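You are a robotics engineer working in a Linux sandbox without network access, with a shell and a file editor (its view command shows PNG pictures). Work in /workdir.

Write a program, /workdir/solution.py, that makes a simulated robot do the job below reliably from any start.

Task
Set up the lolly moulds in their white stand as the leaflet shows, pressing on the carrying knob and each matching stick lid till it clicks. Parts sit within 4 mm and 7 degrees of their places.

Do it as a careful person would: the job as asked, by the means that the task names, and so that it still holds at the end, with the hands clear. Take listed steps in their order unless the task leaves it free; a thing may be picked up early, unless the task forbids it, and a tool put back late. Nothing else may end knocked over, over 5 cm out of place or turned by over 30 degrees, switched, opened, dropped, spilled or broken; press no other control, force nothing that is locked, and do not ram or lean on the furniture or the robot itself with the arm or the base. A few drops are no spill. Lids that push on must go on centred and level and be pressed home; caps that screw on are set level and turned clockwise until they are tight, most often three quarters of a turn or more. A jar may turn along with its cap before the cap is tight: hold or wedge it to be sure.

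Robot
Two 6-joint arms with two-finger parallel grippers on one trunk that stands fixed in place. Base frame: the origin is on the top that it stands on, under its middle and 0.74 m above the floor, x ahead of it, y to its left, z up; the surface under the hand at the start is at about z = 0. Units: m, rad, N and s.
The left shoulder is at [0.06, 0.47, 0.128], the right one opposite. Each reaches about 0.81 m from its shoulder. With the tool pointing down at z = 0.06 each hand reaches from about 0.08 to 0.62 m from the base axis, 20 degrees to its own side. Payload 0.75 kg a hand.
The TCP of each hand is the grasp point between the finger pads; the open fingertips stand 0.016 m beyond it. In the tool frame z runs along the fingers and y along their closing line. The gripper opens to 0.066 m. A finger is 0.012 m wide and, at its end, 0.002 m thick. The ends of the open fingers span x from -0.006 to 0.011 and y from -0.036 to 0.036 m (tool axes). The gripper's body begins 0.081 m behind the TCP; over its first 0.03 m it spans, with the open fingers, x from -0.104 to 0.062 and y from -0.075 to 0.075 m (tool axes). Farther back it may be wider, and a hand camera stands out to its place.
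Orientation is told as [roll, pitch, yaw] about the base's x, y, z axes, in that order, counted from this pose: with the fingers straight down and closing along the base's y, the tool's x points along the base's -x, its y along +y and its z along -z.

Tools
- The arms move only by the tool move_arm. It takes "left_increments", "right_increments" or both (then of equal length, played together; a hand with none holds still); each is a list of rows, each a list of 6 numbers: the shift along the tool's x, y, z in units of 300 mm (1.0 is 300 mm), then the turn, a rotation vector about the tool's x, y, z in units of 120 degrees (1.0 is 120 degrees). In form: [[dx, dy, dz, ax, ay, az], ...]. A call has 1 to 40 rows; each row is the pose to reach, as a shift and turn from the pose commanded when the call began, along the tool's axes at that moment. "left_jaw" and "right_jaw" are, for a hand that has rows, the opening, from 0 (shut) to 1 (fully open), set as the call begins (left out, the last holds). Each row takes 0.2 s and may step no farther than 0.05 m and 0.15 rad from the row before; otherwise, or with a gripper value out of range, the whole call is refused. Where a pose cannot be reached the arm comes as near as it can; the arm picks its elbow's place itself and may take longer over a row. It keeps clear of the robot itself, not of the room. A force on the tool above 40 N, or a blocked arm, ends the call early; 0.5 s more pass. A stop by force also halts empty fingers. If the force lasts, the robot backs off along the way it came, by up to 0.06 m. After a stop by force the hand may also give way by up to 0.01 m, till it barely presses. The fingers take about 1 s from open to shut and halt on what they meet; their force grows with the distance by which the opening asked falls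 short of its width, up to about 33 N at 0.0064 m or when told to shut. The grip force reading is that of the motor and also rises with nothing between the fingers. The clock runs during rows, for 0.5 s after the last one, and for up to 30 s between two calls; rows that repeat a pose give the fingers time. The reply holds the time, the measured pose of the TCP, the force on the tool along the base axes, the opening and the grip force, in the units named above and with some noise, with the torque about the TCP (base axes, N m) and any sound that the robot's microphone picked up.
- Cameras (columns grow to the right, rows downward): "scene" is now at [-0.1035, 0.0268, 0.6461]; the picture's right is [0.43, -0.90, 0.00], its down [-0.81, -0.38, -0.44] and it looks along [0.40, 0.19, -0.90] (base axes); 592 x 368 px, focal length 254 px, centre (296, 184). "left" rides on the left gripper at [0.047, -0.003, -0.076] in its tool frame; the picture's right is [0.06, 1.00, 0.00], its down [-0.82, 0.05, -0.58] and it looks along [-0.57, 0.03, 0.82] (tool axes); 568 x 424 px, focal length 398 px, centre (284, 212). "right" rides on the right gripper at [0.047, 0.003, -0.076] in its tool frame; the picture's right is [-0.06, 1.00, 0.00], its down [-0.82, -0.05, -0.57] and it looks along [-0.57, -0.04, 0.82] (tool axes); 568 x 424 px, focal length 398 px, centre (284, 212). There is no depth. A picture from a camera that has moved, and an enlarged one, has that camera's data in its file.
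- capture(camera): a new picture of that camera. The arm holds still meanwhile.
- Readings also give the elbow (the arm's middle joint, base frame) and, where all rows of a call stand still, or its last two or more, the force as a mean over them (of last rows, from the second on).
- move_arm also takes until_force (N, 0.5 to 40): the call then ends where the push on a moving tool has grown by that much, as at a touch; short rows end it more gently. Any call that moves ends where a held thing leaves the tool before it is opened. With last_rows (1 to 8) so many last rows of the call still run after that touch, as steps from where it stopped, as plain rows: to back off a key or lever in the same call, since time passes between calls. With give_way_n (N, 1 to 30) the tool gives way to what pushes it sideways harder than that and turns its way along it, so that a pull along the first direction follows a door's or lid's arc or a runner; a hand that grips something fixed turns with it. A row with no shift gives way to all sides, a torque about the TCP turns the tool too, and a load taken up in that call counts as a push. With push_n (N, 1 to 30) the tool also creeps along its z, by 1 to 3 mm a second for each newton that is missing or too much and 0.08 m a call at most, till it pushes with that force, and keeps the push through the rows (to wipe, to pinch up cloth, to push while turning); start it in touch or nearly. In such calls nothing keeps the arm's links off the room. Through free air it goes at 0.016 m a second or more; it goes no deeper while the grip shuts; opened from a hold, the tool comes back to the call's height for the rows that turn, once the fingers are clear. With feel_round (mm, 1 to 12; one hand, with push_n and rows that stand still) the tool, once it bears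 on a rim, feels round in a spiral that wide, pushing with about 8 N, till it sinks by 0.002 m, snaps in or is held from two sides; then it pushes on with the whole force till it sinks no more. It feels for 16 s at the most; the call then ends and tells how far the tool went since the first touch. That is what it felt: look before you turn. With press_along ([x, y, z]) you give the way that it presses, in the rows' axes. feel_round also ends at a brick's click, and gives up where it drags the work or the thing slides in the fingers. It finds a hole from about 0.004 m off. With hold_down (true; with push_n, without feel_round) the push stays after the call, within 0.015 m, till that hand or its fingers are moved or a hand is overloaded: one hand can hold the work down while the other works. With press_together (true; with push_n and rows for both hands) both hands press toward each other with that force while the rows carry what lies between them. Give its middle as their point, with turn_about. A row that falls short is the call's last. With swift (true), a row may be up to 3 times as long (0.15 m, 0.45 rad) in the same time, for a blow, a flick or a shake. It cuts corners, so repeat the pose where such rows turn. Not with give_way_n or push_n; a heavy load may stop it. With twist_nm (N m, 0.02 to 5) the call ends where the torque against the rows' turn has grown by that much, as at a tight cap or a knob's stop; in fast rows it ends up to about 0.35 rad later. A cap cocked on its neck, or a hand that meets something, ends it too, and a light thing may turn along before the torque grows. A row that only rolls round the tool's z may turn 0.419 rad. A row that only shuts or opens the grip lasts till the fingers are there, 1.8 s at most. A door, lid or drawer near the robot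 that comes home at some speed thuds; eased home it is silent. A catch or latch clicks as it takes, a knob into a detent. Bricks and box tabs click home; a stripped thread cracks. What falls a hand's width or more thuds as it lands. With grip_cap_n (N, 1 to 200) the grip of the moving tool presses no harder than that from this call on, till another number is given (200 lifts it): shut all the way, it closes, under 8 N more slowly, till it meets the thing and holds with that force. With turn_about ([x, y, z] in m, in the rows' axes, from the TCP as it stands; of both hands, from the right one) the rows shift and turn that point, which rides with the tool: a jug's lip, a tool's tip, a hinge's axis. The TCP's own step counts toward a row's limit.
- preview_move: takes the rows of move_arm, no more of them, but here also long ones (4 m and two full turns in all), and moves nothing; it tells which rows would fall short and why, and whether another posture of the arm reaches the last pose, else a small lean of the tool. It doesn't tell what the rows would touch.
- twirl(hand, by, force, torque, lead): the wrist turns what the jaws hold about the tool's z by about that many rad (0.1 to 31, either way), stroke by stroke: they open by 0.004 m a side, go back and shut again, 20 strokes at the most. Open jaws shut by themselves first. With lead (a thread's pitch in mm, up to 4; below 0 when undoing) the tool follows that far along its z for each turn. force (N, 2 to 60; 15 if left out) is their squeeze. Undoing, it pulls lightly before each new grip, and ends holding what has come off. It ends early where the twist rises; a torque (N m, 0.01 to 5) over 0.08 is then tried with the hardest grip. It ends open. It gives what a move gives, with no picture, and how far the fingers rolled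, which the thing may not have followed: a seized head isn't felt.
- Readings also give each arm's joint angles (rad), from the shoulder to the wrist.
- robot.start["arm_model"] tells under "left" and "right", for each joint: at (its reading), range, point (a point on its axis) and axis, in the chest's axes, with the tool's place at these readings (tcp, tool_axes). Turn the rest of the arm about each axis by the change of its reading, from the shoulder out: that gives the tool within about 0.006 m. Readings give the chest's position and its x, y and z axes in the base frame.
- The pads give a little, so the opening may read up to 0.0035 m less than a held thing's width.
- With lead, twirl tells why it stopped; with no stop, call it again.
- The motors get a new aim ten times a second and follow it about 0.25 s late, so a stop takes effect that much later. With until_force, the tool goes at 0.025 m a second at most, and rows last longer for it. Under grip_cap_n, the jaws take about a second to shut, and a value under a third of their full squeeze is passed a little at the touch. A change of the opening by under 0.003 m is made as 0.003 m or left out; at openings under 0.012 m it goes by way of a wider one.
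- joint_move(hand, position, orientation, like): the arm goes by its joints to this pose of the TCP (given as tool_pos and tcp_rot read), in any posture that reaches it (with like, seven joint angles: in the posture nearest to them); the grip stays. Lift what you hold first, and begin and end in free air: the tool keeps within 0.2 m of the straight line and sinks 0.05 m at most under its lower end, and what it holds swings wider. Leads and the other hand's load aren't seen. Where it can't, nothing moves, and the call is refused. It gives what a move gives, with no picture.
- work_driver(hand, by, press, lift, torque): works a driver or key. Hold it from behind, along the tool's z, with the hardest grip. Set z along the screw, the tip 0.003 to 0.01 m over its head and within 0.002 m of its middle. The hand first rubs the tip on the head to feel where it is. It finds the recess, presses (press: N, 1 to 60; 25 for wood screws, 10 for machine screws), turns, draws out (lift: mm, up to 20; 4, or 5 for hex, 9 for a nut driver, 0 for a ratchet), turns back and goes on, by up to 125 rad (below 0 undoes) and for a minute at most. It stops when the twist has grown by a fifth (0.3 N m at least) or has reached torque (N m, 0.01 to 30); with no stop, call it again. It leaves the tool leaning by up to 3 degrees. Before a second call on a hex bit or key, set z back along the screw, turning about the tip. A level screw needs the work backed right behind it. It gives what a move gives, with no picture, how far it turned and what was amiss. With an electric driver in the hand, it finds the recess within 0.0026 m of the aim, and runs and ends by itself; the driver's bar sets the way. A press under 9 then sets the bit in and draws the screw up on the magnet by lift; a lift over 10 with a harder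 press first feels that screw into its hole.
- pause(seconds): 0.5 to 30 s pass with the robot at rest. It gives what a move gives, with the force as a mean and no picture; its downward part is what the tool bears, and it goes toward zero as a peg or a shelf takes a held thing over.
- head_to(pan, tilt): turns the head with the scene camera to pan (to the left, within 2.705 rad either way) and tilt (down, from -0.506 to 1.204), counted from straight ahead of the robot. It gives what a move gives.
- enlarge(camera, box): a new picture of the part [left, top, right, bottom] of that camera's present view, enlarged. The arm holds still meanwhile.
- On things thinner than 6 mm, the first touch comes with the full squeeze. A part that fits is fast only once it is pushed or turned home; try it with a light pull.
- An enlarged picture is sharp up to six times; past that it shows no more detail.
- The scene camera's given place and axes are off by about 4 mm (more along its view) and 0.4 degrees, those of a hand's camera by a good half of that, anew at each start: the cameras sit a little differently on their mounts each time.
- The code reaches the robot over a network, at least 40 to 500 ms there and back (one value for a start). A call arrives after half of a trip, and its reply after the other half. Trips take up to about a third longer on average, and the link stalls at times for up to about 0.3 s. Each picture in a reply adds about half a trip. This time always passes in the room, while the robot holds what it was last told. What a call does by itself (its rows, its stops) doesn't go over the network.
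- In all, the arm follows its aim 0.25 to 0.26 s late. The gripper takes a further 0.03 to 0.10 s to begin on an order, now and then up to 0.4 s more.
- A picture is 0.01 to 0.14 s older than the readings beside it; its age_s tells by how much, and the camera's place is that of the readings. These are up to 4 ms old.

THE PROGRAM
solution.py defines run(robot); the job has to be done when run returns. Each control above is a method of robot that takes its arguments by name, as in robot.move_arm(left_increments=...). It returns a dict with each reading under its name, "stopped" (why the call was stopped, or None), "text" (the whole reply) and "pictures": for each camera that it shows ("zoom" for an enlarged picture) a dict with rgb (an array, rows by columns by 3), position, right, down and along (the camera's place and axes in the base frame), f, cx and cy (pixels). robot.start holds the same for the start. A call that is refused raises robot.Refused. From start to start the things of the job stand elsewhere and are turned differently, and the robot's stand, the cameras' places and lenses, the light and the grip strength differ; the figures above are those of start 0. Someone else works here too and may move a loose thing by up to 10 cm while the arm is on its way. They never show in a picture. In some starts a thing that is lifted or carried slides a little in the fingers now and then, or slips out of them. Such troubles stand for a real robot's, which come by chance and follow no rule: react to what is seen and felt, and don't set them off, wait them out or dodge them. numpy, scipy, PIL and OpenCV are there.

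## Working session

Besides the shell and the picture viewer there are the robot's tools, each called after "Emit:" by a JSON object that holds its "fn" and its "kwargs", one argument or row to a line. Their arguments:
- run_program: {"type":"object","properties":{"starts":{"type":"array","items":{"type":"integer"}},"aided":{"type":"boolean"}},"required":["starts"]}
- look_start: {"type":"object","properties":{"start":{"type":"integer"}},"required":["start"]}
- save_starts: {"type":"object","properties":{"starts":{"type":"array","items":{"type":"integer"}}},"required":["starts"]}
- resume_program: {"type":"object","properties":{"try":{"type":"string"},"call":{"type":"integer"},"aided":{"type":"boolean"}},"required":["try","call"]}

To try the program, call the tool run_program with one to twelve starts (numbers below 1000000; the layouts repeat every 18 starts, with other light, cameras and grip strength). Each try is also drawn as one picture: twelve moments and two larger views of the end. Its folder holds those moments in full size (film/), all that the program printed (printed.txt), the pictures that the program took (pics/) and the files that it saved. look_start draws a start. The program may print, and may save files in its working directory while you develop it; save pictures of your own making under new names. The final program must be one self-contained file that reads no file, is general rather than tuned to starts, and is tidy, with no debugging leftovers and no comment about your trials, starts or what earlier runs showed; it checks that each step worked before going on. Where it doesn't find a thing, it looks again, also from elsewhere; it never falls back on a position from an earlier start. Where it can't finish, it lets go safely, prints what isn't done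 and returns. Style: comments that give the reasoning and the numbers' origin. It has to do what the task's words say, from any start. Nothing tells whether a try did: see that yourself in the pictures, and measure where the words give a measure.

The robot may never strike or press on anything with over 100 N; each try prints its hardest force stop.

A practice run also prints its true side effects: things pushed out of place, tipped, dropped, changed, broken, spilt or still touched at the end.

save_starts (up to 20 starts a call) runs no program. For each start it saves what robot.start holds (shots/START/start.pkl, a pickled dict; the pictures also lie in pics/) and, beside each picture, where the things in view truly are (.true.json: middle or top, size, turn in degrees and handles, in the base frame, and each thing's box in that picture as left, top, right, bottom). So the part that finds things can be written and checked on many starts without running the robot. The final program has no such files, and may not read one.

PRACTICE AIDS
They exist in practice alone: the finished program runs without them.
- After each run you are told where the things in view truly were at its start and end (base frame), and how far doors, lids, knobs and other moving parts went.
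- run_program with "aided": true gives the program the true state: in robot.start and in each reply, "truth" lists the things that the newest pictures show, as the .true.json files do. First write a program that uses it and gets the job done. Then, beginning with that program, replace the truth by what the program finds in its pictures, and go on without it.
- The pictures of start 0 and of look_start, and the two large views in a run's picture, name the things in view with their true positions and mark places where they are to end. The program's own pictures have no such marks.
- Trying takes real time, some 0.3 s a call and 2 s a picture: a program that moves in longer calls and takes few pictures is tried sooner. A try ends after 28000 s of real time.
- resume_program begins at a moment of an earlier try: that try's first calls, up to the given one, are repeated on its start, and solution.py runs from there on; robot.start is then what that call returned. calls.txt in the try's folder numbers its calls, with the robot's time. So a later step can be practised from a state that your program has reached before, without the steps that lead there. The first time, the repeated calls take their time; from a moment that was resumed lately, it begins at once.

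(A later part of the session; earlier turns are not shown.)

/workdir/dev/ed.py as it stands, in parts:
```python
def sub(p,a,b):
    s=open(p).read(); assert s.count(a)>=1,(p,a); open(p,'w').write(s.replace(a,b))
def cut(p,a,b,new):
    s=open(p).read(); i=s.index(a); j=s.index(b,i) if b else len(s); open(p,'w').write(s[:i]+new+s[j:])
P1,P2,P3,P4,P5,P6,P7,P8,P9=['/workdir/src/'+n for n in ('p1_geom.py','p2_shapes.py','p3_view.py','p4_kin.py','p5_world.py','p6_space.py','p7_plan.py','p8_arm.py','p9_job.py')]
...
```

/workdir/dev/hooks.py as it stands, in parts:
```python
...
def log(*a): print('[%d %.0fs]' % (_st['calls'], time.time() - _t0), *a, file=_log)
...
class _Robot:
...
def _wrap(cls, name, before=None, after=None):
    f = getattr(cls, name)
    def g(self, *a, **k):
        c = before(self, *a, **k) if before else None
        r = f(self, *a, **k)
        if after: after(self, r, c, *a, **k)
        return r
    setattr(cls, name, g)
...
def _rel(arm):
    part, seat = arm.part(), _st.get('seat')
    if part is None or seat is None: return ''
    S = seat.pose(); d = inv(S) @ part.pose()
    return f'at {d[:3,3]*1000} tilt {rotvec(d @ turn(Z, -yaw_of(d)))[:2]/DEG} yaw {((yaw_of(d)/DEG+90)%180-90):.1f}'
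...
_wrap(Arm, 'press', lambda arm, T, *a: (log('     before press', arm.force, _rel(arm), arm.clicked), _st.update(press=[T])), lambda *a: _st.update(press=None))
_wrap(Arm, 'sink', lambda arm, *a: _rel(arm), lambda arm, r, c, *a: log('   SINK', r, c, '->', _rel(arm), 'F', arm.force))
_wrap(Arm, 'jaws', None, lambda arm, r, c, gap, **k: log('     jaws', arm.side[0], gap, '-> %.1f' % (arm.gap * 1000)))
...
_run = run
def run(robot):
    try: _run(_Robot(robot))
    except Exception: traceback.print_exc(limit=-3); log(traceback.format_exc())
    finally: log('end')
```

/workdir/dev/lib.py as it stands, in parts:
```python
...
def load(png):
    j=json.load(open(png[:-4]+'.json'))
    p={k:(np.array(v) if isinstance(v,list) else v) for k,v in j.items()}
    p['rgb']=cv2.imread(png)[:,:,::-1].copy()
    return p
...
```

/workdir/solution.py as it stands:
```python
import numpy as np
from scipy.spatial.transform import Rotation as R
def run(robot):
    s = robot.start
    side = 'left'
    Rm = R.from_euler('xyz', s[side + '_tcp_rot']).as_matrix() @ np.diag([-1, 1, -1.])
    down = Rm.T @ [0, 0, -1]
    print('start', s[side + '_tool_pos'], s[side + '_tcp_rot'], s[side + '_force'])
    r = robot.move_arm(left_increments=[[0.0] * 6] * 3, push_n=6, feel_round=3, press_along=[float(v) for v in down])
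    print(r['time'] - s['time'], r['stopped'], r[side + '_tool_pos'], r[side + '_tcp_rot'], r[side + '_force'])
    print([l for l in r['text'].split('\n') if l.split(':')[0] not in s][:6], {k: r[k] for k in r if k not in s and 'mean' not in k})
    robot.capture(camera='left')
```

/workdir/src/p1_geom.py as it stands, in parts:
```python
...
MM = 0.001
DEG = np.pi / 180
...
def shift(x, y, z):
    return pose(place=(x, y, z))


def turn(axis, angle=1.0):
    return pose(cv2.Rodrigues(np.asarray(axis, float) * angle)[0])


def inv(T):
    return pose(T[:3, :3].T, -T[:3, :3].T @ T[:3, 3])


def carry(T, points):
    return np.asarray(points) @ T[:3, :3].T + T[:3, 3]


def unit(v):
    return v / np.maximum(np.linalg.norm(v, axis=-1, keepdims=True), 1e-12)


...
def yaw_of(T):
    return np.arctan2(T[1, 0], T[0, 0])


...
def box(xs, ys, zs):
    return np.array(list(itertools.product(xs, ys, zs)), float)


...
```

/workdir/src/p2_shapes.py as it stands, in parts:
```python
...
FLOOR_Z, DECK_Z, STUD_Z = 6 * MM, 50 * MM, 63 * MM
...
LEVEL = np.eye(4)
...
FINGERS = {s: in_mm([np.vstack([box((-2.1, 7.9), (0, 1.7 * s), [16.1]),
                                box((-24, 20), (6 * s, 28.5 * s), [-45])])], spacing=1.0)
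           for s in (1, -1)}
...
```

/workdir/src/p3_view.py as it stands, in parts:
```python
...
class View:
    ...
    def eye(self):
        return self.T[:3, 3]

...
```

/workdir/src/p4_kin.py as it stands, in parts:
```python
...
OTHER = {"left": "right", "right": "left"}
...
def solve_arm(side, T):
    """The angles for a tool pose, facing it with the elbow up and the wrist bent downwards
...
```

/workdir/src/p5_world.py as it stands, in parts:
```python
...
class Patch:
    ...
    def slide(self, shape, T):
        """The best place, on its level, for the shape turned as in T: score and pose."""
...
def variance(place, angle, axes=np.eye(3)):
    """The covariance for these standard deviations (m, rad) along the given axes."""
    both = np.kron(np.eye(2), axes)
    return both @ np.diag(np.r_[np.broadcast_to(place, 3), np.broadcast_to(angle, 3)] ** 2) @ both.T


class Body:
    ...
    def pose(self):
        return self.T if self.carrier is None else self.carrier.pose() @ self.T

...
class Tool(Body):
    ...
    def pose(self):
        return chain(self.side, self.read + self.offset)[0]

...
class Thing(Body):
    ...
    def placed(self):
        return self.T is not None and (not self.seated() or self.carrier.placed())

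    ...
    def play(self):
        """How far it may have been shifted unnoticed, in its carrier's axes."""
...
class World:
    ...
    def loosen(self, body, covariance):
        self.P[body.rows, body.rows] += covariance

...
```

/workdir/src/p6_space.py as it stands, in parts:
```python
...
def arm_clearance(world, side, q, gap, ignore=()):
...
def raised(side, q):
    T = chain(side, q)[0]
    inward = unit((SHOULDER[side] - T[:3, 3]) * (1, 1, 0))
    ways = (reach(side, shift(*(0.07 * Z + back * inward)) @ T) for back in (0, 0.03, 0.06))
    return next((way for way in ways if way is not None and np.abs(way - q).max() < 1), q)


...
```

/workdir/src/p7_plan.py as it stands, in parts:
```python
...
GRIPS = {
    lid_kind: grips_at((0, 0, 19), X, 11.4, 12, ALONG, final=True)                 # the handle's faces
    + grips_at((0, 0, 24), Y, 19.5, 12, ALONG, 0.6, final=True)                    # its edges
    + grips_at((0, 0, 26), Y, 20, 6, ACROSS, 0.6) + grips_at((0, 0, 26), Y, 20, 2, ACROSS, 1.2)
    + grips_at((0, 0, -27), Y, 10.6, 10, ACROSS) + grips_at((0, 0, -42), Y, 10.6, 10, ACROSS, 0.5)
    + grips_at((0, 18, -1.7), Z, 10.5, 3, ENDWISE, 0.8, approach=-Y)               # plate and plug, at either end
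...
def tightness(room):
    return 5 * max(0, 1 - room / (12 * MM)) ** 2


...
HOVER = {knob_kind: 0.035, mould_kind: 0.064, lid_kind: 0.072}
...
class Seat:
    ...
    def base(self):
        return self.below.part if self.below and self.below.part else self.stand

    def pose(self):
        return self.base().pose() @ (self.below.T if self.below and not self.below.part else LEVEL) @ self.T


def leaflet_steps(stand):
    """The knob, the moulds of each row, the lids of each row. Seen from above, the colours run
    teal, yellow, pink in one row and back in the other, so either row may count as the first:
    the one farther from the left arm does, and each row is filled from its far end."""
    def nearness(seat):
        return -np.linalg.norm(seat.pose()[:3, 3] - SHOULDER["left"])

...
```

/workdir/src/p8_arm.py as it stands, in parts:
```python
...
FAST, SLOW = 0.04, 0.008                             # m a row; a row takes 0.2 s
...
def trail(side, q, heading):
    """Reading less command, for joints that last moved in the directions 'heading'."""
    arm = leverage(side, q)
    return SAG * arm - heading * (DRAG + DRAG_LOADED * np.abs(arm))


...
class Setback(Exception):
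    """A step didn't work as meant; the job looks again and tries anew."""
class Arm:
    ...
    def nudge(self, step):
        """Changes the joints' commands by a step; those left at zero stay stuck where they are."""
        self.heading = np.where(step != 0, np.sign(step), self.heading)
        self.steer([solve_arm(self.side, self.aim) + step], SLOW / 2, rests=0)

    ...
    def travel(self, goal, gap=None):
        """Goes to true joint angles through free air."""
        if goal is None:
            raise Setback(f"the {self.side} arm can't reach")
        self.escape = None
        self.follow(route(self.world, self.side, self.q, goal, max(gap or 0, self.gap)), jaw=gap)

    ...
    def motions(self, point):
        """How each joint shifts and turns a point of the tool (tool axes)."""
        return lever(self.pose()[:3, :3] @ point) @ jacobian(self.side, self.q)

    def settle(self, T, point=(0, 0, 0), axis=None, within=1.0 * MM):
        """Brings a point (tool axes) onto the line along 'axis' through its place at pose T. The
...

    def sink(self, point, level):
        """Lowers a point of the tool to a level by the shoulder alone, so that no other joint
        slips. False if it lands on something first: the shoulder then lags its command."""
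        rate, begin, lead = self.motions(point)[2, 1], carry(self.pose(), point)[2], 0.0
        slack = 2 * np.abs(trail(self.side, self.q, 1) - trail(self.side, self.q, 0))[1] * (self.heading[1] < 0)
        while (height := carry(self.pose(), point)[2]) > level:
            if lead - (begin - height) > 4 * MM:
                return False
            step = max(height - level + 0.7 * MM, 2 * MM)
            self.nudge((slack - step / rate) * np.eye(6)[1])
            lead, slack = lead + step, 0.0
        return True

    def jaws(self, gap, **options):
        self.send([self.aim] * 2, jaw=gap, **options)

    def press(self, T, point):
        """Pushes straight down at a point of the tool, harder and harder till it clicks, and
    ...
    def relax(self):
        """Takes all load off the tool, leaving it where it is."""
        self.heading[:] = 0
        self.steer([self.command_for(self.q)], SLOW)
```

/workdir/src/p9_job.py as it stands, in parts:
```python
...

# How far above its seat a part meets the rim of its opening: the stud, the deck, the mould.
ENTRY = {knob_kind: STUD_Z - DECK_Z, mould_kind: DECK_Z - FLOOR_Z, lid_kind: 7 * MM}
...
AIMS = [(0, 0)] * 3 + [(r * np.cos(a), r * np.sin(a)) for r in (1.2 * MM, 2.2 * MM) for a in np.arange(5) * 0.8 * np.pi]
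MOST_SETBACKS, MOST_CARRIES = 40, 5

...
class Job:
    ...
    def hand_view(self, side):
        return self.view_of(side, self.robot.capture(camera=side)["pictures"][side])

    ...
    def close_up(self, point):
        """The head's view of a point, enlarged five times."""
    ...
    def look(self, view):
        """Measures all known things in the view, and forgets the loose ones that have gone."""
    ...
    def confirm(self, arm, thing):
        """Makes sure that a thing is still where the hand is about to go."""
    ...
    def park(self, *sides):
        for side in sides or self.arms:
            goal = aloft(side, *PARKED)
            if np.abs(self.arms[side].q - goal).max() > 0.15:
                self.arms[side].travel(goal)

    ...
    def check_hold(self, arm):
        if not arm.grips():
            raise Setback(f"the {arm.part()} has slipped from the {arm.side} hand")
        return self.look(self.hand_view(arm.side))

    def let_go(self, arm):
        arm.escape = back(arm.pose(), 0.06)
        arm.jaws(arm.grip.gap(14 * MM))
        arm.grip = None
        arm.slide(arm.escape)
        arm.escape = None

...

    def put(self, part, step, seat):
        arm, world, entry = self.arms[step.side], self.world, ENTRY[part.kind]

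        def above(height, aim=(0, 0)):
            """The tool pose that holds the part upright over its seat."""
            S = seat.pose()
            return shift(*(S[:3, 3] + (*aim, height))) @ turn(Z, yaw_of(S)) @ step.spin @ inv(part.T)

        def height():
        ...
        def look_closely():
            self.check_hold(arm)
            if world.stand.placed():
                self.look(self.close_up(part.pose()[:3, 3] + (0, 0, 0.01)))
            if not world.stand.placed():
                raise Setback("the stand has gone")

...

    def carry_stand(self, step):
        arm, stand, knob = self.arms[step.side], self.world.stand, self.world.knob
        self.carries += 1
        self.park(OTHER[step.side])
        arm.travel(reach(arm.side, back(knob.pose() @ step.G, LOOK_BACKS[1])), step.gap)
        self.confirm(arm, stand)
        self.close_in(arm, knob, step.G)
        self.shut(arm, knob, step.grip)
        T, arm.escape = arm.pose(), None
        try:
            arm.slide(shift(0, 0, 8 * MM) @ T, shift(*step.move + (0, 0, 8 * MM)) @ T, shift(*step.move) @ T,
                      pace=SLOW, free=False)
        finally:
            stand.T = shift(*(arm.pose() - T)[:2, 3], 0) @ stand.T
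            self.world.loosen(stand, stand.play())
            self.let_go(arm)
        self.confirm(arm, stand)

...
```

```bash
cd /workdir; cat dev/ed.py dev/build.sh; cat > tmp/e1.py <<'EOF'
import sys; sys.path[:0]=['dev']
from ed import *
cut(P9, "# How far above its seat a part meets", "MOST_SETBACKS", '''# The openings leave 0.4 mm of play, less than the joints can aim. So a part comes in leaning,
# dips one corner into its opening, is moved sideways till that corner meets the sides, and only
# then goes down. ENTRY: how far above its seat it meets the rim, and that corner in its own axes.
ENTRY = {knob_kind: (STUD_Z - DECK_Z, np.array([4.5, 4.5, 0]) * MM),
         mould_kind: (DECK_Z - FLOOR_Z, np.array([12, 24, 0]) * MM),
         lid_kind: (7 * MM, np.array([8, 20, -7]) * MM)}
DIP_ANGLES = {knob_kind: (5 * DEG, 5 * DEG), mould_kind: (5.5 * DEG, 2.7 * DEG), lid_kind: (6 * DEG, 2.7 * DEG)}
INSETS = np.array([1.5, 1.5, 2.2, 2.2, 1.0, 3.0, 3.0]) * MM  # from the sides, try by try
''')
cut(P9, "    def put(self, part, step, seat):", "    def carry_stand", '''    def look_closely(self, arm):
        """Measures the held part and the stand together, from the hand and from the head."""
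        self.check_hold(arm)
        if self.world.stand.placed():
            self.look(self.close_up(arm.part().pose()[:3, 3] + (0, 0, 0.01)))
        if not self.world.stand.placed():
            raise Setback("the stand has gone")

    def enter(self, arm, step, seat):
        """Gets the lower end of the hovering part into its opening."""
        world, part = self.world, arm.part()
        (entry, corner), (lean_x, lean_y) = ENTRY[part.kind], DIP_ANGLES[part.kind]
        inward = 1 if part.kind is knob_kind else -1  # the knob has the hole, not the peg

        def leaning(signs, height, inset=0.0):
            """The tool pose that has this corner lowest, at a height over the rim."""
            pivot = corner * (*signs, 1)
            lean = shift(*pivot) @ turn(Y, signs[0] * lean_x) @ turn(X, -signs[1] * lean_y) @ shift(*-pivot)
            return seat.level(entry + height) @ shift(*inward * inset * signs, 0) @ lean @ step.spin @ inv(part.T)

        def tip(signs):
            return carry(part.T @ inv(step.spin), corner * (*signs, 1))

        def sideways(signs, distance):
            return arm.wrist_step(tip(signs), seat.level()[:3, :2] @ signs * -inward * distance)

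        def drawback(signs):
            """Leaning may bring the hand near a neighbour, and the wrist may lift the corner out again."""
            q = solve_arm(arm.side, leaning(signs, -4 * MM))
            if q is None:
                return np.inf
            rise = arm.motions(tip(signs))[2] @ sideways(signs, 4.5 * MM)
            return tightness(arm_clearance(world, arm.side, q, arm.gap, (part,))) + max(rise, -rise / 4) / (0.5 * MM)

        ranked = sorted(((drawback(signs), k, signs) for k, signs in enumerate(box((1, -1), (1, -1), [0])[:, :2])))
        corners = [signs for cost, _, signs in ranked if cost < ranked[0][0] + 2.5]
        for inset, signs in zip(INSETS, itertools.cycle(corners)):
            arm.slide(leaning(signs, 6 * MM, inset), pace=SLOW)
            self.look_closely(arm)
            # The shoulder will lower the corner on an arc, which has to pass through the opening.
            arc, rim = unit(arm.motions(tip(signs))[:3, 1]), seat.level(entry + corner[2])[2, 3]
            arm.settle(shift(*(arc * 5 * MM / arc[2])) @ leaning(signs, 0, inset), tip(signs), arc, within=0.7 * MM)
            arm.sink(tip(signs), rim - corner[0] * lean_x, lag=1.5 * MM)
            arm.nudge(sideways(signs, inset + 3 * MM))
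            entered = arm.sink(tip(signs), rim - min(0.57 * entry, 7 * MM), lag=4 * MM)
            # The stand gives way to the push, and the part may have swung between the pads.
            world.loosen(world.stand, variance((2 * MM, 2 * MM, 0), (0, 0, 1 * DEG)))
            world.loosen(part, part.play() / 25)
            self.look_closely(arm)
            if entered and seat.height(part) < entry - min(0.1 * entry, 2 * MM):
                return
            arm.slide(leaning(signs, 11 * MM, inset), pace=SLOW, free=False)
        raise Setback(f"the {part} doesn't find its opening")

    def put(self, part, step, seat):
        arm, world = self.arms[step.side], self.world

        def above(height):
            """The tool pose that holds the part upright over its seat."""
            return seat.level(height) @ step.spin @ inv(part.T)

        self.park(OTHER[step.side])
        hover = solve_arm(arm.side, above(HOVER[part.kind]))
        arm.travel(None if hover is None else raised(arm.side, hover))
        self.confirm(arm, world.stand)
        arm.travel(solve_arm(arm.side, above(HOVER[part.kind])))
        self.look_closely(arm)
        arm.escape, arm.clicked = above(HOVER[part.kind]), False
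        arm.settle(above(HOVER[part.kind]), part.T[:3, 3], Z, within=2.5 * MM)
        if part.kind is lid_kind:  # the stick goes in upright
            arm.slide(above(0.03), pace=SLOW)
        self.enter(arm, step, seat)

        # From here on the opening guides the part.
        arm.slide(above(step.short + (part.kind is mould_kind) * 1.5 * MM), pace=SLOW, free=False)
        world.loosen(world.stand, variance((1 * MM, 1 * MM, 0), (0, 0, 0.5 * DEG)))
        if part.kind is not mould_kind:
            arm.press(above(0), part.T[:3, 3])
            arm.relax()
            if not arm.clicked:
                raise Setback(f"the {part} doesn't click")
        else:
            world.loosen(part, part.play() / 25)
            self.look_closely(arm)
            if seat.height(part) > step.short + 8 * MM:
                raise Setback(f"the {part} is stuck in its slot")
        snug = variance(0.7 * MM, 1.5 * DEG if part.kind is mould_kind else 0.7 * DEG)
        world.put(part, seat.pose() @ step.spin, seat.base(), snug)
        seat.part = part
        self.let_go(arm)
        self.look(self.hand_view(arm.side))

''')
sub(P7, '''        return self.base().pose() @ (self.below.T if self.below and not self.below.part else LEVEL) @ self.T
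''', '''        return self.base().pose() @ (self.below.T if self.below and not self.below.part else LEVEL) @ self.T

    def level(self, height=0.0):
        """The upright pose at a height over the seat."""
        return shift(*self.pose()[:3, 3] + height * Z) @ turn(Z, yaw_of(self.pose()))

    def height(self, part):
        return part.pose()[2, 3] - self.pose()[2, 3]
''')
cut(P8, "    def sink(self, point, level):", "    def jaws", '''    def wrist_step(self, point, move):
        """The step of the wrist's joints that shifts a point of the tool sideways without turning it."""
        J = self.motions(point)[:, 3:]
        return np.r_[0, 0, 0, np.linalg.solve(J[[0, 1, 5]], np.r_[move[:2], 0]).clip(-0.04, 0.04)]

    def sink(self, point, level, lag):
        """Lowers a point of the tool to a level by the shoulder alone, so that no other joint
        slips. False if it lands on something first: it then falls behind its command by 'lag'."""
        rate, begin, lead = self.motions(point)[2, 1], carry(self.pose(), point)[2], 0.0
        slack = 2 * np.abs(trail(self.side, self.q, 1) - trail(self.side, self.q, 0))[1] * (self.heading[1] < 0)
        while (height := carry(self.pose(), point)[2]) > level:
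            if lead - (begin - height) > lag and height < level + 2 * lag or lead - (begin - height) > 4 * MM:
                return False
            step = max(0.7 * (height - level), lag / 2)
            self.nudge((slack - step / rate) * np.eye(6)[1])
            lead, slack = lead + step, 0.0
        return True

''')
sub(H, "_wrap(Arm, 'sink', lambda arm, *a: _rel(arm), lambda arm, r, c, *a: log('   SINK', r, c, '->', _rel(arm), 'F', arm.force))",
'''def _tip(arm, point):
    part, seat = arm.part(), _st.get('seat'); e, c = ENTRY[part.kind]
    p = carry(inv(seat.level(e + c[2])), carry(arm.pose(), point)); s = np.sign(p[:2])
    return np.r_[(c[:2] - np.abs(p[:2])), p[2]] * 1000
_wrap(Arm, 'sink', lambda arm, p, *a, **k: (_tip(arm, p), _st['calls']), lambda arm, r, c, p, *a, **k: log('   DIP' if k['lag'] < 0.003 else '   SINK', r, c[0], '->', _tip(arm, p), 'n', _st['calls'] - c[1], _rel(arm) if k['lag'] > 0.003 else '', 'F', arm.force))
_wrap(Job, 'enter', lambda job, arm, *a: _st['calls'], lambda job, r, c, arm, *a: log('   ENTERED', arm.part(), _st['calls'] - c, _rel(arm)))
class _P(pickle.Pickler):
    def persistent_id(s, o): return _names.get(id(o))
class _U(pickle.Unpickler):
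    def persistent_load(s, n): return _objs[n]
_objs = {n: o for n, o in globals().items() if isinstance(o, (Kind, Shape)) or isinstance(o, type) and o.__module__ == Job.__module__}
_objs.update({f'g{k.name}{i}': g for k in GRIPS for i, g in enumerate(GRIPS[k])}); _objs.update({f'f{s}': FINGERS[s] for s in FINGERS})
_names = {id(o): n for n, o in _objs.items()}
def _dump_job(job):
    _objs['robot'] = job.robot; _names[id(job.robot)] = 'robot'
    h, job.world.relief.heights = job.world.relief.heights, None
    _P(open('j%04d.pkl' % _st['calls'], 'wb')).dump(job); job.world.relief.heights = h
_wrap(Job, 'advance', _dump_job)
RESUME = None''')
sub(H, "    try: _run(_Robot(robot))", '''    try:
        if RESUME:
            _objs['robot'] = _Robot(robot); _st['calls'] = int(RESUME[-8:-4]); job = _U(open(RESUME, 'rb')).load(); job.survey = lambda: None; Job.__getstate__ = lambda s: {k: v for k, v in s.__dict__.items() if k != 'survey'}
            globals()['Job'] = lambda r: job
        _run(_Robot(robot))''')
EOF
python3 tmp/e1.py; dev/build.sh; python3 -c "
import ast;ast.parse(open('solution.py').read())"; cd tmp; python3 -c "
import sys; sys.path[:0]=['..']; import solution"; cd ..; rm -rf runs/007_* runs/012_* runs/014_*; df -h . | tail -1
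```

```text
def sub(p,a,b):
    s=open(p).read(); assert s.count(a)>=1,(p,a); open(p,'w').write(s.replace(a,b))
def cut(p,a,b,new):
    s=open(p).read(); i=s.index(a); j=s.index(b,i) if b else len(s); open(p,'w').write(s[:i]+new+s[j:])
P1,P2,P3,P4,P5,P6,P7,P8,P9=['/workdir/src/'+n for n in ('p1_geom.py','p2_shapes.py','p3_view.py','p4_kin.py','p5_world.py','p6_space.py','p7_plan.py','p8_arm.py','p9_job.py')]
H='/workdir/dev/hooks.py'
#!/bin/bash
cd /workdir; if [ "$1" = final ]; then cat src/p*.py > solution.py; else cat src/p*.py dev/hooks.py $@ > solution.py; fi; python3 -c "import ast;ast.parse(open('solution.py').read())"
/dev/vda        252G  2.1G   80G   3% /
```

Emit:
{"fn": "run_program", "kwargs": {
  "starts": [2,7]
}}

```text
start 2: the program ran to its end; ended at 1286 s after 986 calls; force stops 0; side effects: none; picture: runs/017_start2/film.png
truly, at the start (base frame, m): lolly stand middle [0.135, 0.212, 0.032], turned -83.0 degrees; pink lolly mould middle [0.346, 0.308, 0.043], turned 100.0 degrees; yellow lolly mould middle [0.195, 0.399, 0.043], turned 96.0 degrees; teal lolly mould middle [0.302, 0.37, 0.043], turned 78.0 degrees; teal lolly mould middle [0.3, 0.464, 0.043], turned -54.0 degrees; yellow lolly mould middle [0.29, 0.538, 0.043], turned 20.0 degrees; pink lolly mould middle [0.274, 0.223, 0.043], turned 54.0 degrees; pink stick lid middle [0.411, -0.082, 0.017], turned 123.0 degrees; yellow stick lid middle [0.329, -0.089, 0.017], turned -180.0 degrees; teal stick lid middle [0.133, 0.032, 0.017], turned 52.0 degrees; teal stick lid middle [0.409, 0.11, 0.017], turned 43.0 degrees; yellow stick lid middle [0.392, 0.186, 0.017], turned -142.0 degrees; pink stick lid middle [0.187, -0.11, 0.017], turned -36.0 degrees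; carrying knob middle [0.337, 0.107, 0.013], turned 108.0 degrees; pressing board middle [0.423, -0.5, 0.021], turned -90.0 degrees; guide post middle [0.363, -0.302, 0.099], turned -90.0 degrees
truly, at the end (base frame, m): lolly stand middle [0.133, 0.181, 0.032], turned -84.0 degrees; pink lolly mould middle [0.181, 0.137, 0.049], turned 96.0 degrees; yellow lolly mould middle [0.175, 0.185, 0.049], turned -84.0 degrees; teal lolly mould middle [0.095, 0.127, 0.049], turned -84.0 degrees; teal lolly mould middle [0.169, 0.235, 0.049], turned 96.0 degrees; yellow lolly mould middle [0.089, 0.177, 0.049], turned -84.0 degrees; pink lolly mould middle [0.084, 0.226, 0.049], turned -84.0 degrees; pink stick lid middle [0.084, 0.226, 0.085], turned -84.0 degrees; yellow stick lid middle [0.175, 0.185, 0.085], turned -84.0 degrees; teal stick lid middle [0.169, 0.235, 0.085], turned -85.0 degrees; teal stick lid middle [0.095, 0.127, 0.085], turned 96.0 degrees; yellow stick lid middle [0.089, 0.177, 0.085], turned -84.0 degrees; pink stick lid middle [0.181, 0.137, 0.085], turned 96.0 degrees; carrying knob middle [0.133, 0.181, 0.102], turned -71.0 degrees; guide post middle [0.363, -0.302, 0.099], turned -90.0 degrees; guide post middle [0.363, -0.238, 0.099], turned -90.0 degrees

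start 7: the program ran to its end; ended at 3434 s after 2030 calls; force stops 0; side effects: none; picture: runs/017_start7/film.png
truly, at the start (base frame, m): lolly stand middle [0.353, 0.22, 0.032], turned -90.0 degrees; pink lolly mould middle [0.208, 0.301, 0.043], turned -91.0 degrees; yellow lolly mould middle [0.192, 0.239, 0.043], turned -123.0 degrees; teal lolly mould middle [0.352, 0.535, 0.043], turned -75.0 degrees; teal lolly mould middle [0.349, 0.364, 0.043], turned -174.0 degrees; yellow lolly mould middle [0.421, 0.44, 0.043], turned -59.0 degrees; pink lolly mould middle [0.204, 0.417, 0.043], turned -107.0 degrees; pink stick lid middle [0.419, -0.117, 0.017], turned 41.0 degrees; yellow stick lid middle [0.485, 0.202, 0.017], turned -70.0 degrees; teal stick lid middle [0.166, -0.059, 0.017], turned 9.0 degrees; teal stick lid middle [0.273, 0.1, 0.017], turned 109.0 degrees; yellow stick lid middle [0.419, -0.044, 0.017], turned -157.0 degrees; pink stick lid middle [0.189, 0.148, 0.017], turned -127.0 degrees; carrying knob middle [0.236, -0.074, 0.013], turned -70.0 degrees; press base middle [0.353, -0.5, 0.02], turned -90.0 degrees; guide post middle [0.413, -0.302, 0.099], turned -90.0 degrees
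truly, at the end (base frame, m): lolly stand middle [0.351, 0.225, 0.032], turned -87.0 degrees; pink lolly mould middle [0.305, 0.274, 0.049], turned 93.0 degrees; yellow lolly mould middle [0.307, 0.223, 0.049], turned -88.0 degrees; teal lolly mould middle [0.39, 0.276, 0.049], turned -87.0 degrees; teal lolly mould middle [0.311, 0.173, 0.049], turned -87.0 degrees; yellow lolly mould middle [0.394, 0.228, 0.049], turned 92.0 degrees; pink lolly mould middle [0.396, 0.176, 0.049], turned -87.0 degrees; pink stick lid middle [0.396, 0.176, 0.085], turned 94.0 degrees; yellow stick lid middle [0.307, 0.223, 0.085], turned -88.0 degrees; teal stick lid middle [0.39, 0.276, 0.085], turned 94.0 degrees; teal stick lid middle [0.133, -0.185, 0.028], turned -180.0 degrees; yellow stick lid middle [0.394, 0.228, 0.085], turned 92.0 degrees; pink stick lid middle [0.305, 0.274, 0.085], turned 93.0 degrees; carrying knob middle [0.351, 0.225, 0.102], turned 85.0 degrees; guide post middle [0.413, -0.302, 0.099], turned -90.0 degrees; press base middle [0.353, -0.5, 0.02], turned -90.0 degrees
Not done: no teal lid is to be seen
```

```bash
cd /workdir; cat > dev/brief.sh <<'EOF'
#!/bin/bash
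# one line per event
grep -E "DIP|SINK|ENTERED|SETBACK|regain|CARRY|LAY|search|^\[[0-9]+ [0-9]+s\] (teal|pink|yellow|white)" runs/$1/log.txt | sed -E 's/ [0-9]+s\]/]/; s/ +/ /g; s/\[ /[/g; s/ \]/]/g' | cut -c1-150
EOF
chmod +x dev/brief.sh; dev/brief.sh 017_start2 | grep -vE " (pi|ta)[LR]\(" | head -90
```

```text
[46] regain white knob None [0. 0. 0.] [0. 0. 0.]
[47] white knob puR(z92 w28 a45 c1.3) [219. 6. 175.]
[55] SETBACK the right arm can't reach
[58] white knob puR(z92 w28 a45 c1.4) [137. 213. 139.]
[64] SETBACK the right arm can't reach
[67] white knob puR(z91 w28 a45 c1.4) [132. 213. 135.]
[73] SETBACK the right arm can't reach
[76] LAY white knob
[84] search scene [('white knob', array([104., -148., 51.]))]
[96] white knob puL(z94 w28 a30 c0.6) [100. -125. 114.]
[110] DIP False [-3.1 -2.5 5.7] -> [-3.3 -2.6 -0.] n 3 F [-0.8 2.4 -0.5]
[114] SINK True [-1.1 -0.9 -1.] -> [1.4 -0.7 -7.1] n 3 at [1.2 -0.7 7.] tilt [6.2 -7.9] yaw 0.4 F [-0.4 1. 1.3]
[116] ENTERED white knob 14 at [0. 0.7 7.2] tilt [6.4 -7.2] yaw 0.5
[127] CARRY caL(z92 w28 a0 c0.0) [0. -0. 0.]
[152] pink mould puL(z73 w24 a1 c0.5) [348. 311. 113.]
[164] DIP False [0.2 1.9 5.7] -> [-0.5 1.5 0.6] n 2 F [-2.1 3.7 -0.2]
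[166] SINK False [-4.4 -2. -0.8] -> [-5.3 -2.7 -1.1] n 1 at [-5.5 -2.6 44.8] tilt [2. -5.1] yaw 0.3 F [-2.7 5.5 3.4]
[175] DIP True [3.4 1.3 5.6] -> [0.7 2.1 -1.5] n 2 F [-1.1 0.7 0.6]
[179] SINK True [-3.2 -3.1 -2.1] -> [-3.8 -2.2 -7.5] n 3 at [3.9 -2.3 38.2] tilt [2.4 3.2] yaw 0.1 F [-1.9 1.2 2.6]
[181] ENTERED pink mould 23 at [1.5 -1.9 38.2] tilt [2.3 4.2] yaw 0.2
[199] yellow mould puL(z74 w24 a1 c1.4) [197. 402. 113.]
[212] DIP False [2.4 0.9 4.3] -> [3.2 1. 0.8] n 2 F [-2.2 2.8 -0.3]
[214] SINK False [-0.4 -3.3 0.9] -> [-0.7 -3.7 0.4] n 1 at [0.8 -3.7 46.2] tilt [2.4 3.6] yaw -0.2 F [-2.8 5.6 7.7]
[226] DIP True [1.1 0.8 5.5] -> [2.8 0.4 -1.2] n 2 F [0.1 1.8 0.8]
[229] SINK False [-0.3 -1.2 -2.3] -> [-1.5 -1.4 -2.6] n 2 at [-1.9 -1.4 43.6] tilt [2.4 -6.] yaw 0.5 F [-3.3 4.7 10.4]
[240] DIP True [3.6 2.3 5.5] -> [1.6 2.4 -1.5] n 4 F [-2. 4.5 0.9]
[244] SINK True [-1.5 -2.5 -1.4] -> [-0.8 -2.6 -7.] n 3 at [0.8 2.5 37.8] tilt [-0.7 2.4] yaw 0.0 F [-0.3 0.7 0.5]
[246] ENTERED yellow mould 41 at [0.5 6.4 40.1] tilt [-0.2 3.1] yaw 0.5
[266] teal mould puL(z74 w24 a1 c1.4) [300. 467. 114.]
[278] DIP True [2.4 0.8 6.8] -> [0.5 1.8 -1.4] n 3 F [-2.4 0.5 1.9]
[281] SINK True [-3. -2.3 -1.9] -> [-5. -1.6 -7.6] n 2 at [4.9 -1.7 38.2] tilt [3.2 2.4] yaw 0.1 F [-3.4 0.1 -0.7]
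[283] ENTERED teal mould 12 at [2.4 -2.8 37.5] tilt [2.9 2.7] yaw -0.7
[301] teal mould puL(z75 w24 a17 c0.4) [316. 368. 109.]
[317] DIP True [2.4 0.5 5.4] -> [0.5 0.8 -1.4] n 3 F [0.8 -0.5 2.2]
[320] SINK False [-2.8 -1.3 -2.3] -> [-2.7 -1.2 -2.5] n 2 at [2.5 1.2 43.3] tilt [-2. 4.] yaw -0.7 F [1.8 2.9 12.]
[331] DIP False [0.4 1.5 4.9] -> [-0.4 1.3 1.] n 2 F [-0.5 1.6 0.2]
[334] SINK False [-3. -2.7 -1.1] -> [-4.5 -2.9 -2.6] n 2 at [-4.7 2.7 43.4] tilt [-1.6 -5.9] yaw 0.1 F [-1.4 5.6 7.8]
[347] DIP True [3.3 1.9 5.5] -> [1.1 1.9 -1.8] n 3 F [1. 1.1 -0.5]
[350] SINK False [-0.6 -0.7 -2.1] -> [-0.6 -0.4 -2.4] n 2 at [0.4 0.3 43.4] tilt [-2.2 4.] yaw -0.5 F [1.7 3.8 11.5]
[362] DIP True [1.8 2.5 4.8] -> [1.9 4. -2.] n 4 F [0.1 6.5 -1.2]
[365] SINK False [-2.2 2.1 -2.6] -> [-3.5 2.9 -3.7] n 2 at [-3.7 -3.1 42.7] tilt [-2.4 -6.] yaw 0.0 F [0.9 7.4 7.5]
[378] DIP True [2.7 1.4 5.9] -> [2.1 -0.1 -1.3] n 4 F [0.6 0.1 2.6]
[381] SINK False [1.2 -1.5 -2.3] -> [1.1 -1.6 -2.6] n 2 at [-1.1 1.5 43.5] tilt [-2.2 4.8] yaw -0.2 F [1.5 3.2 11.5]
[386] regain teal mould 0.61 [-7.8 -1.5 -0.8] [1. -5.4 0.1]
[392] DIP True [1.9 3.1 5.6] -> [2.2 2.9 -1.9] n 4 F [1.3 4.9 -0.8]
[395] SINK True [-0.9 -0.2 -3.1] -> [-3.3 -0.1 -7.4] n 2 at [-3.5 -0. 38.8] tilt [-2.1 -6.1] yaw 0.1 F [2.2 4.2 -0.1]
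[397] ENTERED teal mould 90 at [-0.2 -3.7 40.6] tilt [-7. -7.7] yaw -0.0
[418] yellow mould puL(z74 w24 a2 c1.8) [292. 543. 114.]
[431] DIP False [3. 1.5 4.8] -> [2.7 1.2 -0.1] n 3 F [-0.2 5.5 2.2]
[434] SINK False [-0.7 -3.1 0.2] -> [1.4 -1.5 -1.6] n 2 at [-1.6 1.4 43.9] tilt [-1.8 3.1] yaw -0.4 F [0.5 4.5 12.8]
[443] DIP False [0.9 0.9 4.3] -> [0.3 1.4 -0.5] n 2 F [-0.8 3.8 -1.]
[446] SINK False [-2.4 -1.2 -1.7] -> [-2.4 -1.2 -2.] n 2 at [-2.8 0.9 44.2] tilt [-2. -6.3] yaw -0.2 F [-0.9 5.6 10.1]
[457] DIP True [3.5 1.8 6.4] -> [1. 1.7 -1.3] n 3 F [-0.5 0.2 1.8]
[460] SINK True [-3. -2.3 -2.5] -> [-4. -2.6 -7.5] n 2 at [4.1 -2.8 37.8] tilt [2.5 2.1] yaw -0.2 F [-1.3 1. 0.]
[462] ENTERED yellow mould 38 at [2.7 -2.5 38.3] tilt [3. 3.] yaw -0.3
[483] pink mould puL(z72 w24 a2 c1.6) [276. 222. 115.]
[498] DIP True [2.2 1.2 5.] -> [0.6 3.4 -1.2] n 3 F [0.6 3.2 -0.6]
[500] SINK False [-1.1 -0.2 -1.4] -> [-1.8 -0.3 -1.1] n 1 at [1.7 0.1 44.6] tilt [-2.3 2.4] yaw -0.2 F [1. 4.5 7.9]
[510] DIP True [0.6 1.2 5.3] -> [1.4 1.7 -1.4] n 3 F [-0.5 3.6 -0.9]
[513] SINK True [-2.6 -0.4 -1.5] -> [-1.6 0.4 -7.5] n 2 at [-2. -0.7 39.] tilt [-2. -7.4] yaw -0.2 F [1.3 4.3 0.1]
[515] ENTERED pink mould 27 at [-0.7 1.1 38.7] tilt [-3.1 -7.4] yaw -0.2
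[552] pink lid puL(z18 w11 a1 c0.7) [197. -1. 185.]
[568] DIP False [1. 0.8 6.3] -> [0.6 -0.5 -0.4] n 3 F [-1. 1.7 -1.]
[572] SINK False [-3.2 -3.6 -0.6] -> [-3.5 -4.5 -1.5] n 3 at [-4.6 -4.7 6.8] tilt [1.7 -6.5] yaw 0.5 F [-1.8 1.3 7.4]
[583] DIP True [0.6 1.5 6.3] -> [1.1 1.1 -1.4] n 3 F [0. 0.1 2.1]
[585] SINK True [-1.7 -2.6 -2.8] -> [-2.2 -2.7 -4.4] n 1 at [-3.1 2.8 3.8] tilt [-1.1 -6.4] yaw -0.2 F [-0.1 1.5 0.5]
[587] ENTERED pink lid 28 at [-2.8 2.5 3.6] tilt [-0.9 -6.3] yaw -0.1
[610] regain yellow lid 0.69 [3.1 -0.3 15.] [23. 18.3 -3.6]
[617] SETBACK the fingers shut to 0 mm on the yellow lid
[630] SETBACK the fingers shut to 0 mm on the yellow lid
[634] regain yellow lid 0.87 [-2.1 0.1 -20.5] [-24.7 -26.1 2.2]
[649] yellow lid puL(z20 w11 a1 c0.3) [196. -4. 182.]
[662] DIP True [1.8 1.8 5.5] -> [0.8 2. -1.8] n 2 F [-1.6 1. -0.4]
[665] SINK True [-3.4 -1.5 -2.] -> [-3.8 -1.9 -5.1] n 2 at [-4.3 2.1 3.1] tilt [-1.1 -3.5] yaw -0.3 F [-0.1 0.7 2.7]
[667] ENTERED yellow lid 11 at [-4.1 2.6 3.1] tilt [0.7 -3.9] yaw -0.5
[709] teal lid puL(z18 w11 a1 c0.6) [203. 4. 190.]
[728] DIP True [2.8 1.8 5.4] -> [2.8 1.7 -1.2] n 4 F [-1. 2. -0.1]
[732] SINK True [-1.7 -1.1 -1.4] -> [-1.3 -1.2 -4.9] n 3 at [-1.7 -1.4 2.8] tilt [2.1 -2.8] yaw 0.2 F [-0.3 2.6 3.6]
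[734] ENTERED teal lid 17 at [-2.7 -3.7 2.5] tilt [2.1 -2.9] yaw 0.1
[753] SETBACK the teal lid has slipped from the left hand
[759] search scene [('teal lid', array([421., 87., 17.]))]
[797] teal lid puL(z18 w11 a1 c0.5) [268. -3. 249.]
[813] DIP False [0.3 1.8 4.8] -> [0.3 2.4 1.2] n 2 F [-0.8 0.7 1.5]
[817] SINK False [-3.1 -0.6 -0.6] -> [-4. -1.4 -1.4] n 3 at [4.9 -1.6 7.1] tilt [1.6 6.6] yaw -0.1 F [-1.3 3.7 8.5]
[827] DIP False [2.2 2.1 5.] -> [3.5 2. 0.6] n 2 F [-0.8 5.3 1.3]
[830] SINK False [1.8 -0.3 0.8] -> [3.9 -0.4 0.2] n 2 at [3.3 -0.5 8.4] tilt [1.2 -4.3] yaw 0.1 F [1.2 1.8 10.4]
[842] DIP False [2.4 1.7 6.4] -> [2.5 1.6 1.1] n 2 F [-1. 0.1 1.6]
[845] SINK True [-0.7 -3.6 -1.2] -> [-0.8 -3.8 -4.8] n 2 at [1.8 4. 3.5] tilt [-1.6 7.9] yaw 0.0 F [-0.4 2.7 0.1]
[847] ENTERED teal lid 42 at [3.1 1.5 3.6] tilt [-1.3 7.3] yaw 0.3
[896] yellow lid puL(z19 w11 a0 c0.4) [198. -1. 168.]
```

```bash
cd /workdir; dev/brief.sh 017_start7 | grep -vE "DIP|SINK" | cut -c1-110 | awk '{k=$0; sub(/^\[[0-9]+\] /,"",k); if (k!=p) print; p=k}' | head -150
```

```text
[25] white knob piR(z54 w18 a90 c3.0 out2) [228. -77. 14.]
[34] white knob taL(z92 w28 a0 c3.4) [240. -77. 113.]
[48] white knob puL(z91 w28 a0 c0.0) [200. -13. 175.]
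[65] regain white knob None [0. 0. 0.] [0. 0. 0.]
[66] ENTERED white knob 12 at [0.1 0.6 6.5] tilt [6.5 4.3] yaw -29.2
[78] pink mould piL(z75 w24 a0 c1.3 out2) [201. 419. 43.]
[86] pink mould puL(z74 w24 a0 c0.9) [202. 416. 112.]
[120] ENTERED pink mould 28 at [1.7 -1.4 39.2] tilt [4. 5.1] yaw 0.1
[130] yellow mould piL(z75 w24 a0 c1.0 out2) [419. 438. 43.]
[138] yellow mould puL(z73 w24 a1 c1.6) [419. 439. 112.]
[158] ENTERED yellow mould 14 at [-1.8 4.1 35.1] tilt [4.8 5.3] yaw 1.0
[168] teal mould piL(z75 w24 a0 c1.3 out2) [350. 534. 43.]
[177] teal mould puL(z75 w24 a0 c1.1) [351. 533. 112.]
[197] ENTERED teal mould 15 at [3.1 -0.9 38.5] tilt [3.5 4.3] yaw -0.1
[207] teal mould piL(z75 w24 a0 c1.3 out2) [345. 362. 43.]
[215] teal mould puL(z74 w24 a1 c0.6) [345. 362. 113.]
[253] ENTERED teal mould 31 at [-1.2 3.2 36.2] tilt [-0.4 3.8] yaw 1.9
[263] yellow mould piL(z75 w24 a0 c1.0 out2) [187. 238. 43.]
[271] yellow mould puL(z76 w24 a1 c1.0) [188. 236. 112.]
[330] ENTERED yellow mould 54 at [3.4 -2.9 38.4] tilt [3.3 3.7] yaw -0.9
[340] pink mould piL(z75 w24 a0 c1.3 out2) [203. 300. 43.]
[348] pink mould puL(z75 w24 a0 c1.4) [203. 298. 112.]
[367] ENTERED pink mould 14 at [-1.2 2.7 35.6] tilt [-1.1 -6.1] yaw -0.1
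[377] pink lid piR(z-27 w11 a90 c0.7) [412. -121. 17.]
[386] pink lid taL(z17 w11 a0 c3.4) [425. -106. 104.]
[398] pink lid puL(z17 w11 a1 c1.0) [199. -6. 188.]
[435] ENTERED pink lid 30 at [1. 0.3 4.1] tilt [1.2 3.] yaw -1.2
[447] yellow lid piR(z-27 w11 a75 c3.2) [413. -47. 17.]
[457] yellow lid taL(z17 w11 a0 c3.3) [391. -93. 89.]
[470] yellow lid puL(z17 w11 a0 c1.2) [198. -2. 188.]
[565] ENTERED yellow lid 88 at [1.9 6.4 4.2] tilt [0.4 8.2] yaw -0.0
[577] teal lid piR(z-27 w11 a90 c0.8) [160. -61. 16.]
[587] teal lid taL(z17 w11 a0 c3.4) [180. -59. 103.]
[600] teal lid puL(z16 w11 a1 c1.5) [201. -4. 188.]
[633] ENTERED teal lid 26 at [3.6 -2.6 3.9] tilt [2. 3.] yaw -0.2
[645] teal lid piL(z-2 w10 a90 c5.2 out2) [268. 98. 16.]
[654] teal lid taR(z-2 w10 a90 c4.2) [260. 128. 113.]
[668] teal lid taL(z17 w11 a0 c3.4) [192. 1. 181.]
[681] teal lid puL(z17 w11 a1 c0.8) [200. -1. 165.]
[787] SETBACK the teal lid doesn't find its opening
[790] teal lid puL(z17 w11 a14 c1.6) [309. 174. 156.]
[896] SETBACK the teal lid doesn't find its opening
[899] teal lid puL(z16 w11 a3 c1.3) [311. 175. 155.]
[1007] SETBACK the teal lid doesn't find its opening
[1010] LAY teal lid
[1018] search scene [('teal lid', False)]
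[1025] search right [('teal lid', False)]
[1032] search left [('teal lid', False)]
[1037] yellow lid piL(z24 w20 a105 c3.1) [481. 200. 16.]
[1048] yellow lid taR(z-27 w11 a120 c4.5) [478. 202. 105.]
[1061] yellow lid taL(z17 w11 a0 c3.7) [267. -4. 254.]
[1074] yellow lid puL(z17 w11 a1 c1.2) [269. -2. 245.]
[1113] ENTERED yellow lid 32 at [2.6 4. 3.9] tilt [-0.2 3.3] yaw 0.1
[1125] search scene [('teal lid', False)]
[1132] search right [('teal lid', False)]
[1139] search left [('teal lid', False)]
[1144] pink lid piR(z-27 w11 a75 c1.6) [183. 147. 17.]
[1155] pink lid taL(z17 w11 a0 c3.3) [158. 116. 96.]
[1167] pink lid puL(z18 w11 a1 c0.6) [199. -4. 189.]
[1185] ENTERED pink lid 11 at [3.9 -4.8 4.3] tilt [1.6 7.2] yaw -0.6
[1197] search scene [('teal lid', False)]
[1204] search right [('teal lid', False)]
[1211] search left [('teal lid', False)]
[1216] SETBACK no teal lid is to be seen
[1220] search scene [('teal lid', False)]
[1226] search right [('teal lid', False)]
[1233] search left [('teal lid', False)]
[1238] SETBACK no teal lid is to be seen
[1242] search scene [('teal lid', False)]
[1248] search right [('teal lid', False)]
[1255] search left [('teal lid', False)]
[1260] SETBACK no teal lid is to be seen
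[1264] search scene [('teal lid', False)]
[1270] search right [('teal lid', False)]
[1277] search left [('teal lid', False)]
[1282] SETBACK no teal lid is to be seen
[1286] search scene [('teal lid', False)]
[1292] search right [('teal lid', False)]
[1299] search left [('teal lid', False)]
[1304] SETBACK no teal lid is to be seen
[1308] search scene [('teal lid', False)]
[1314] search right [('teal lid', False)]
[1321] search left [('teal lid', False)]
[1326] SETBACK no teal lid is to be seen
[1330] search scene [('teal lid', False)]
[1336] search right [('teal lid', False)]
[1343] search left [('teal lid', False)]
[1348] SETBACK no teal lid is to be seen
[1352] search scene [('teal lid', False)]
[1358] search right [('teal lid', False)]
[1365] search left [('teal lid', False)]
[1370] SETBACK no teal lid is to be seen
[1374] search scene [('teal lid', False)]
[1380] search right [('teal lid', False)]
[1387] search left [('teal lid', False)]
[1392] SETBACK no teal lid is to be seen
[1396] search scene [('teal lid', False)]
[1402] search right [('teal lid', False)]
[1409] search left [('teal lid', False)]
[1414] SETBACK no teal lid is to be seen
[1418] search scene [('teal lid', False)]
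[1424] search right [('teal lid', False)]
[1431] search left [('teal lid', False)]
[1436] SETBACK no teal lid is to be seen
[1440] search scene [('teal lid', False)]
[1446] search right [('teal lid', False)]
[1453] search left [('teal lid', False)]
[1458] SETBACK no teal lid is to be seen
[1462] search scene [('teal lid', False)]
[1468] search right [('teal lid', False)]
[1475] search left [('teal lid', False)]
[1480] SETBACK no teal lid is to be seen
[1484] search scene [('teal lid', False)]
[1490] search right [('teal lid', False)]
[1497] search left [('teal lid', False)]
[1502] SETBACK no teal lid is to be seen
[1506] search scene [('teal lid', False)]
[1512] search right [('teal lid', False)]
[1519] search left [('teal lid', False)]
[1524] SETBACK no teal lid is to be seen
[1528] search scene [('teal lid', False)]
[1534] search right [('teal lid', False)]
[1541] search left [('teal lid', False)]
[1546] SETBACK no teal lid is to be seen
[1550] search scene [('teal lid', False)]
[1556] search right [('teal lid', False)]
[1563] search left [('teal lid', False)]
[1568] SETBACK no teal lid is to be seen
[1572] search scene [('teal lid', False)]
[1578] search right [('teal lid', False)]
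[1585] search left [('teal lid', False)]
[1590] SETBACK no teal lid is to be seen
[1594] search scene [('teal lid', False)]
[1600] search right [('teal lid', False)]
[1607] search left [('teal lid', False)]
[1612] SETBACK no teal lid is to be seen
[1616] search scene [('teal lid', False)]
[1622] search right [('teal lid', False)]
[1629] search left [('teal lid', False)]
[1634] SETBACK no teal lid is to be seen
[1638] search scene [('teal lid', False)]
[1644] search right [('teal lid', False)]
[1651] search left [('teal lid', False)]
[1656] SETBACK no teal lid is to be seen
[1660] search scene [('teal lid', False)]
[1666] search right [('teal lid', False)]
[1673] search left [('teal lid', False)]
[1678] SETBACK no teal lid is to be seen
[1682] search scene [('teal lid', False)]
[1688] search right [('teal lid', False)]
```

```bash
cd /workdir; awk -F'[][ ]' '$2>=681 && $2<=790' runs/017_start7/log.txt | grep -E "DIP|SINK|look" | sed -E 's/ [0-9]+s\]/]/; s/ +/ /g; s/\[ /[/g; s/ \]/]/g' | cut -c1-130 | head -34; ls runs/017_start7/o7[01]*
```

```text
[681] look right 2 teal lid: 0.68 [-0.1 -0.3 -0.2][0.3 -0.3 0.5]
[684] look left 4 teal lid: 0.98 [-0. 0. 0.2][-0.1 0.1 0.]
[686] look left 4 teal lid: 0.99 [-0. 0. 0.][-0.1 -0. -0.1]
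[687] look scene 8 S teal lid: 0.91 [0. 0. -0.][-0. 0.1 0.]
[690] look left 3 teal lid: 0.95 [-0. 0. 0.1][-0. -0. -0.]
[691] look scene 7 S teal lid: 0.78 [-0. -0. 0.][0. 0. -0.]
[698] DIP False [1.5 1.7 6.8] -> [-0. 1.2 0.4] n 2 F [-1.4 1.3 0.7]
[702] SINK False [-4.2 -2.1 -2.1] -> [-5. -1.6 -3.2] n 3 at [-5.8 -1.8 5.3] tilt [1.2 -6.8] yaw -0.2 F [-2.3 2.3 4.9]
[703] look left 3 teal lid: 0.99 [0. 0.1 -0.1][-0.1 -0. 0.]
[704] look scene 5 S teal lid: unseen
[707] look left 5 S teal lid: 0.99 [-0. 0. -0.][-0. -0.1 0.]
[708] look scene 5 S teal lid: unseen
[714] DIP False [1.8 2.4 5.3] -> [1. 2.5 0.7] n 3 F [-3.3 4.5 4.7]
[718] SINK False [-2.4 1.9 1.] -> [-3.2 0.2 -2.] n 3 at [-4. 0.2 6.4] tilt [-3. -6.5] yaw 0.5 F [-2.9 3.2 13.8]
[719] look left 3 teal lid: 0.97 [0.4 0.1 -0.8][-0.3 1. -0.]
[720] look scene 4 S teal lid: unseen
[723] look left 3 teal lid: 0.99 [0.1 0. -0.2][-0.1 0.2 0.]
[724] look scene 5 S teal lid: 0.80 [-0. 0.1 1.][-0.2 1.9 -0.5]
[727] DIP False [2.1 3.1 5.8] -> [2.4 3. 1.3] n 2 F [-3.1 2.8 0.3]
[730] SINK False [-2.1 -0.9 0.2] -> [-0.7 0.2 0.2] n 2 at [1.2 0. 8.2] tilt [-2.2 3.5] yaw 0.2 F [-3.5 3.8 6.]
[731] look left 3 teal lid: 0.95 [0.2 -0. -0.3][0.1 0.1 0.2]
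[732] look scene 6 S teal lid: 0.68 [0.2 0.1 0.3][-0.1 1.1 -0.2]
[735] look left 2 teal lid: 0.97 [-0. -0. -0.2][0.1 0.4 0.1]
[736] look scene 6 S teal lid: 0.83 [0.3 -0. -0.1][0. 1. -0.1]
[738] DIP False [3.1 2.2 6.8] -> [2.5 0.6 1.4] n 2 F [-3.3 1.4 1.5]
[741] SINK False [-1.3 -3.3 0.3] -> [-1. -3.7 -0.3] n 2 at [1.5 -3.6 7.7] tilt [-0.1 3.3] yaw -0.5 F [-4.8 5. 5.6]
[742] look left 3 white knob: 0.84 MOVED [-2.4 4. -0.4][2.4 0.9 0.3]; teal lid: 0.96 [-0. -0.1 -0.2][0.2 -0.1 0.2]
[743] look scene 6 S teal lid: 0.62 [0.2 0.1 -0.][-0.1 0.8 -0.2]
[746] look left 3 teal lid: 0.93 [-0.1 -0. -0.][0.1 -0.1 -0.1]
[747] look scene 7 S teal lid: 0.83 [0. -0. 0.][0. 0.1 -0.]
[750] DIP True [1.3 0.6 5.2] -> [1.6 1.4 -2.1] n 2 F [-2.4 1.6 1.4]
[754] SINK False [-1. -1.5 -2.8] -> [-2.1 -0.6 -3.8] n 3 at [-3.1 -0.9 5.] tilt [1.8 -6.7] yaw 0.2 F [-4.8 2.4 7.2]
[755] look left 3 teal lid: 0.98 [0.7 0. 0.1][-0. 0.1 0.2]
[756] look scene 8 S teal lid: 0.69 [-0.2 -0.2 0.4][0.2 0.4 0.1]
runs/017_start7/o703_left.jpg
runs/017_start7/o704_scene.jpg
runs/017_start7/o707_left.jpg
runs/017_start7/o708_scene.jpg
runs/017_start7/o719_left.jpg
```

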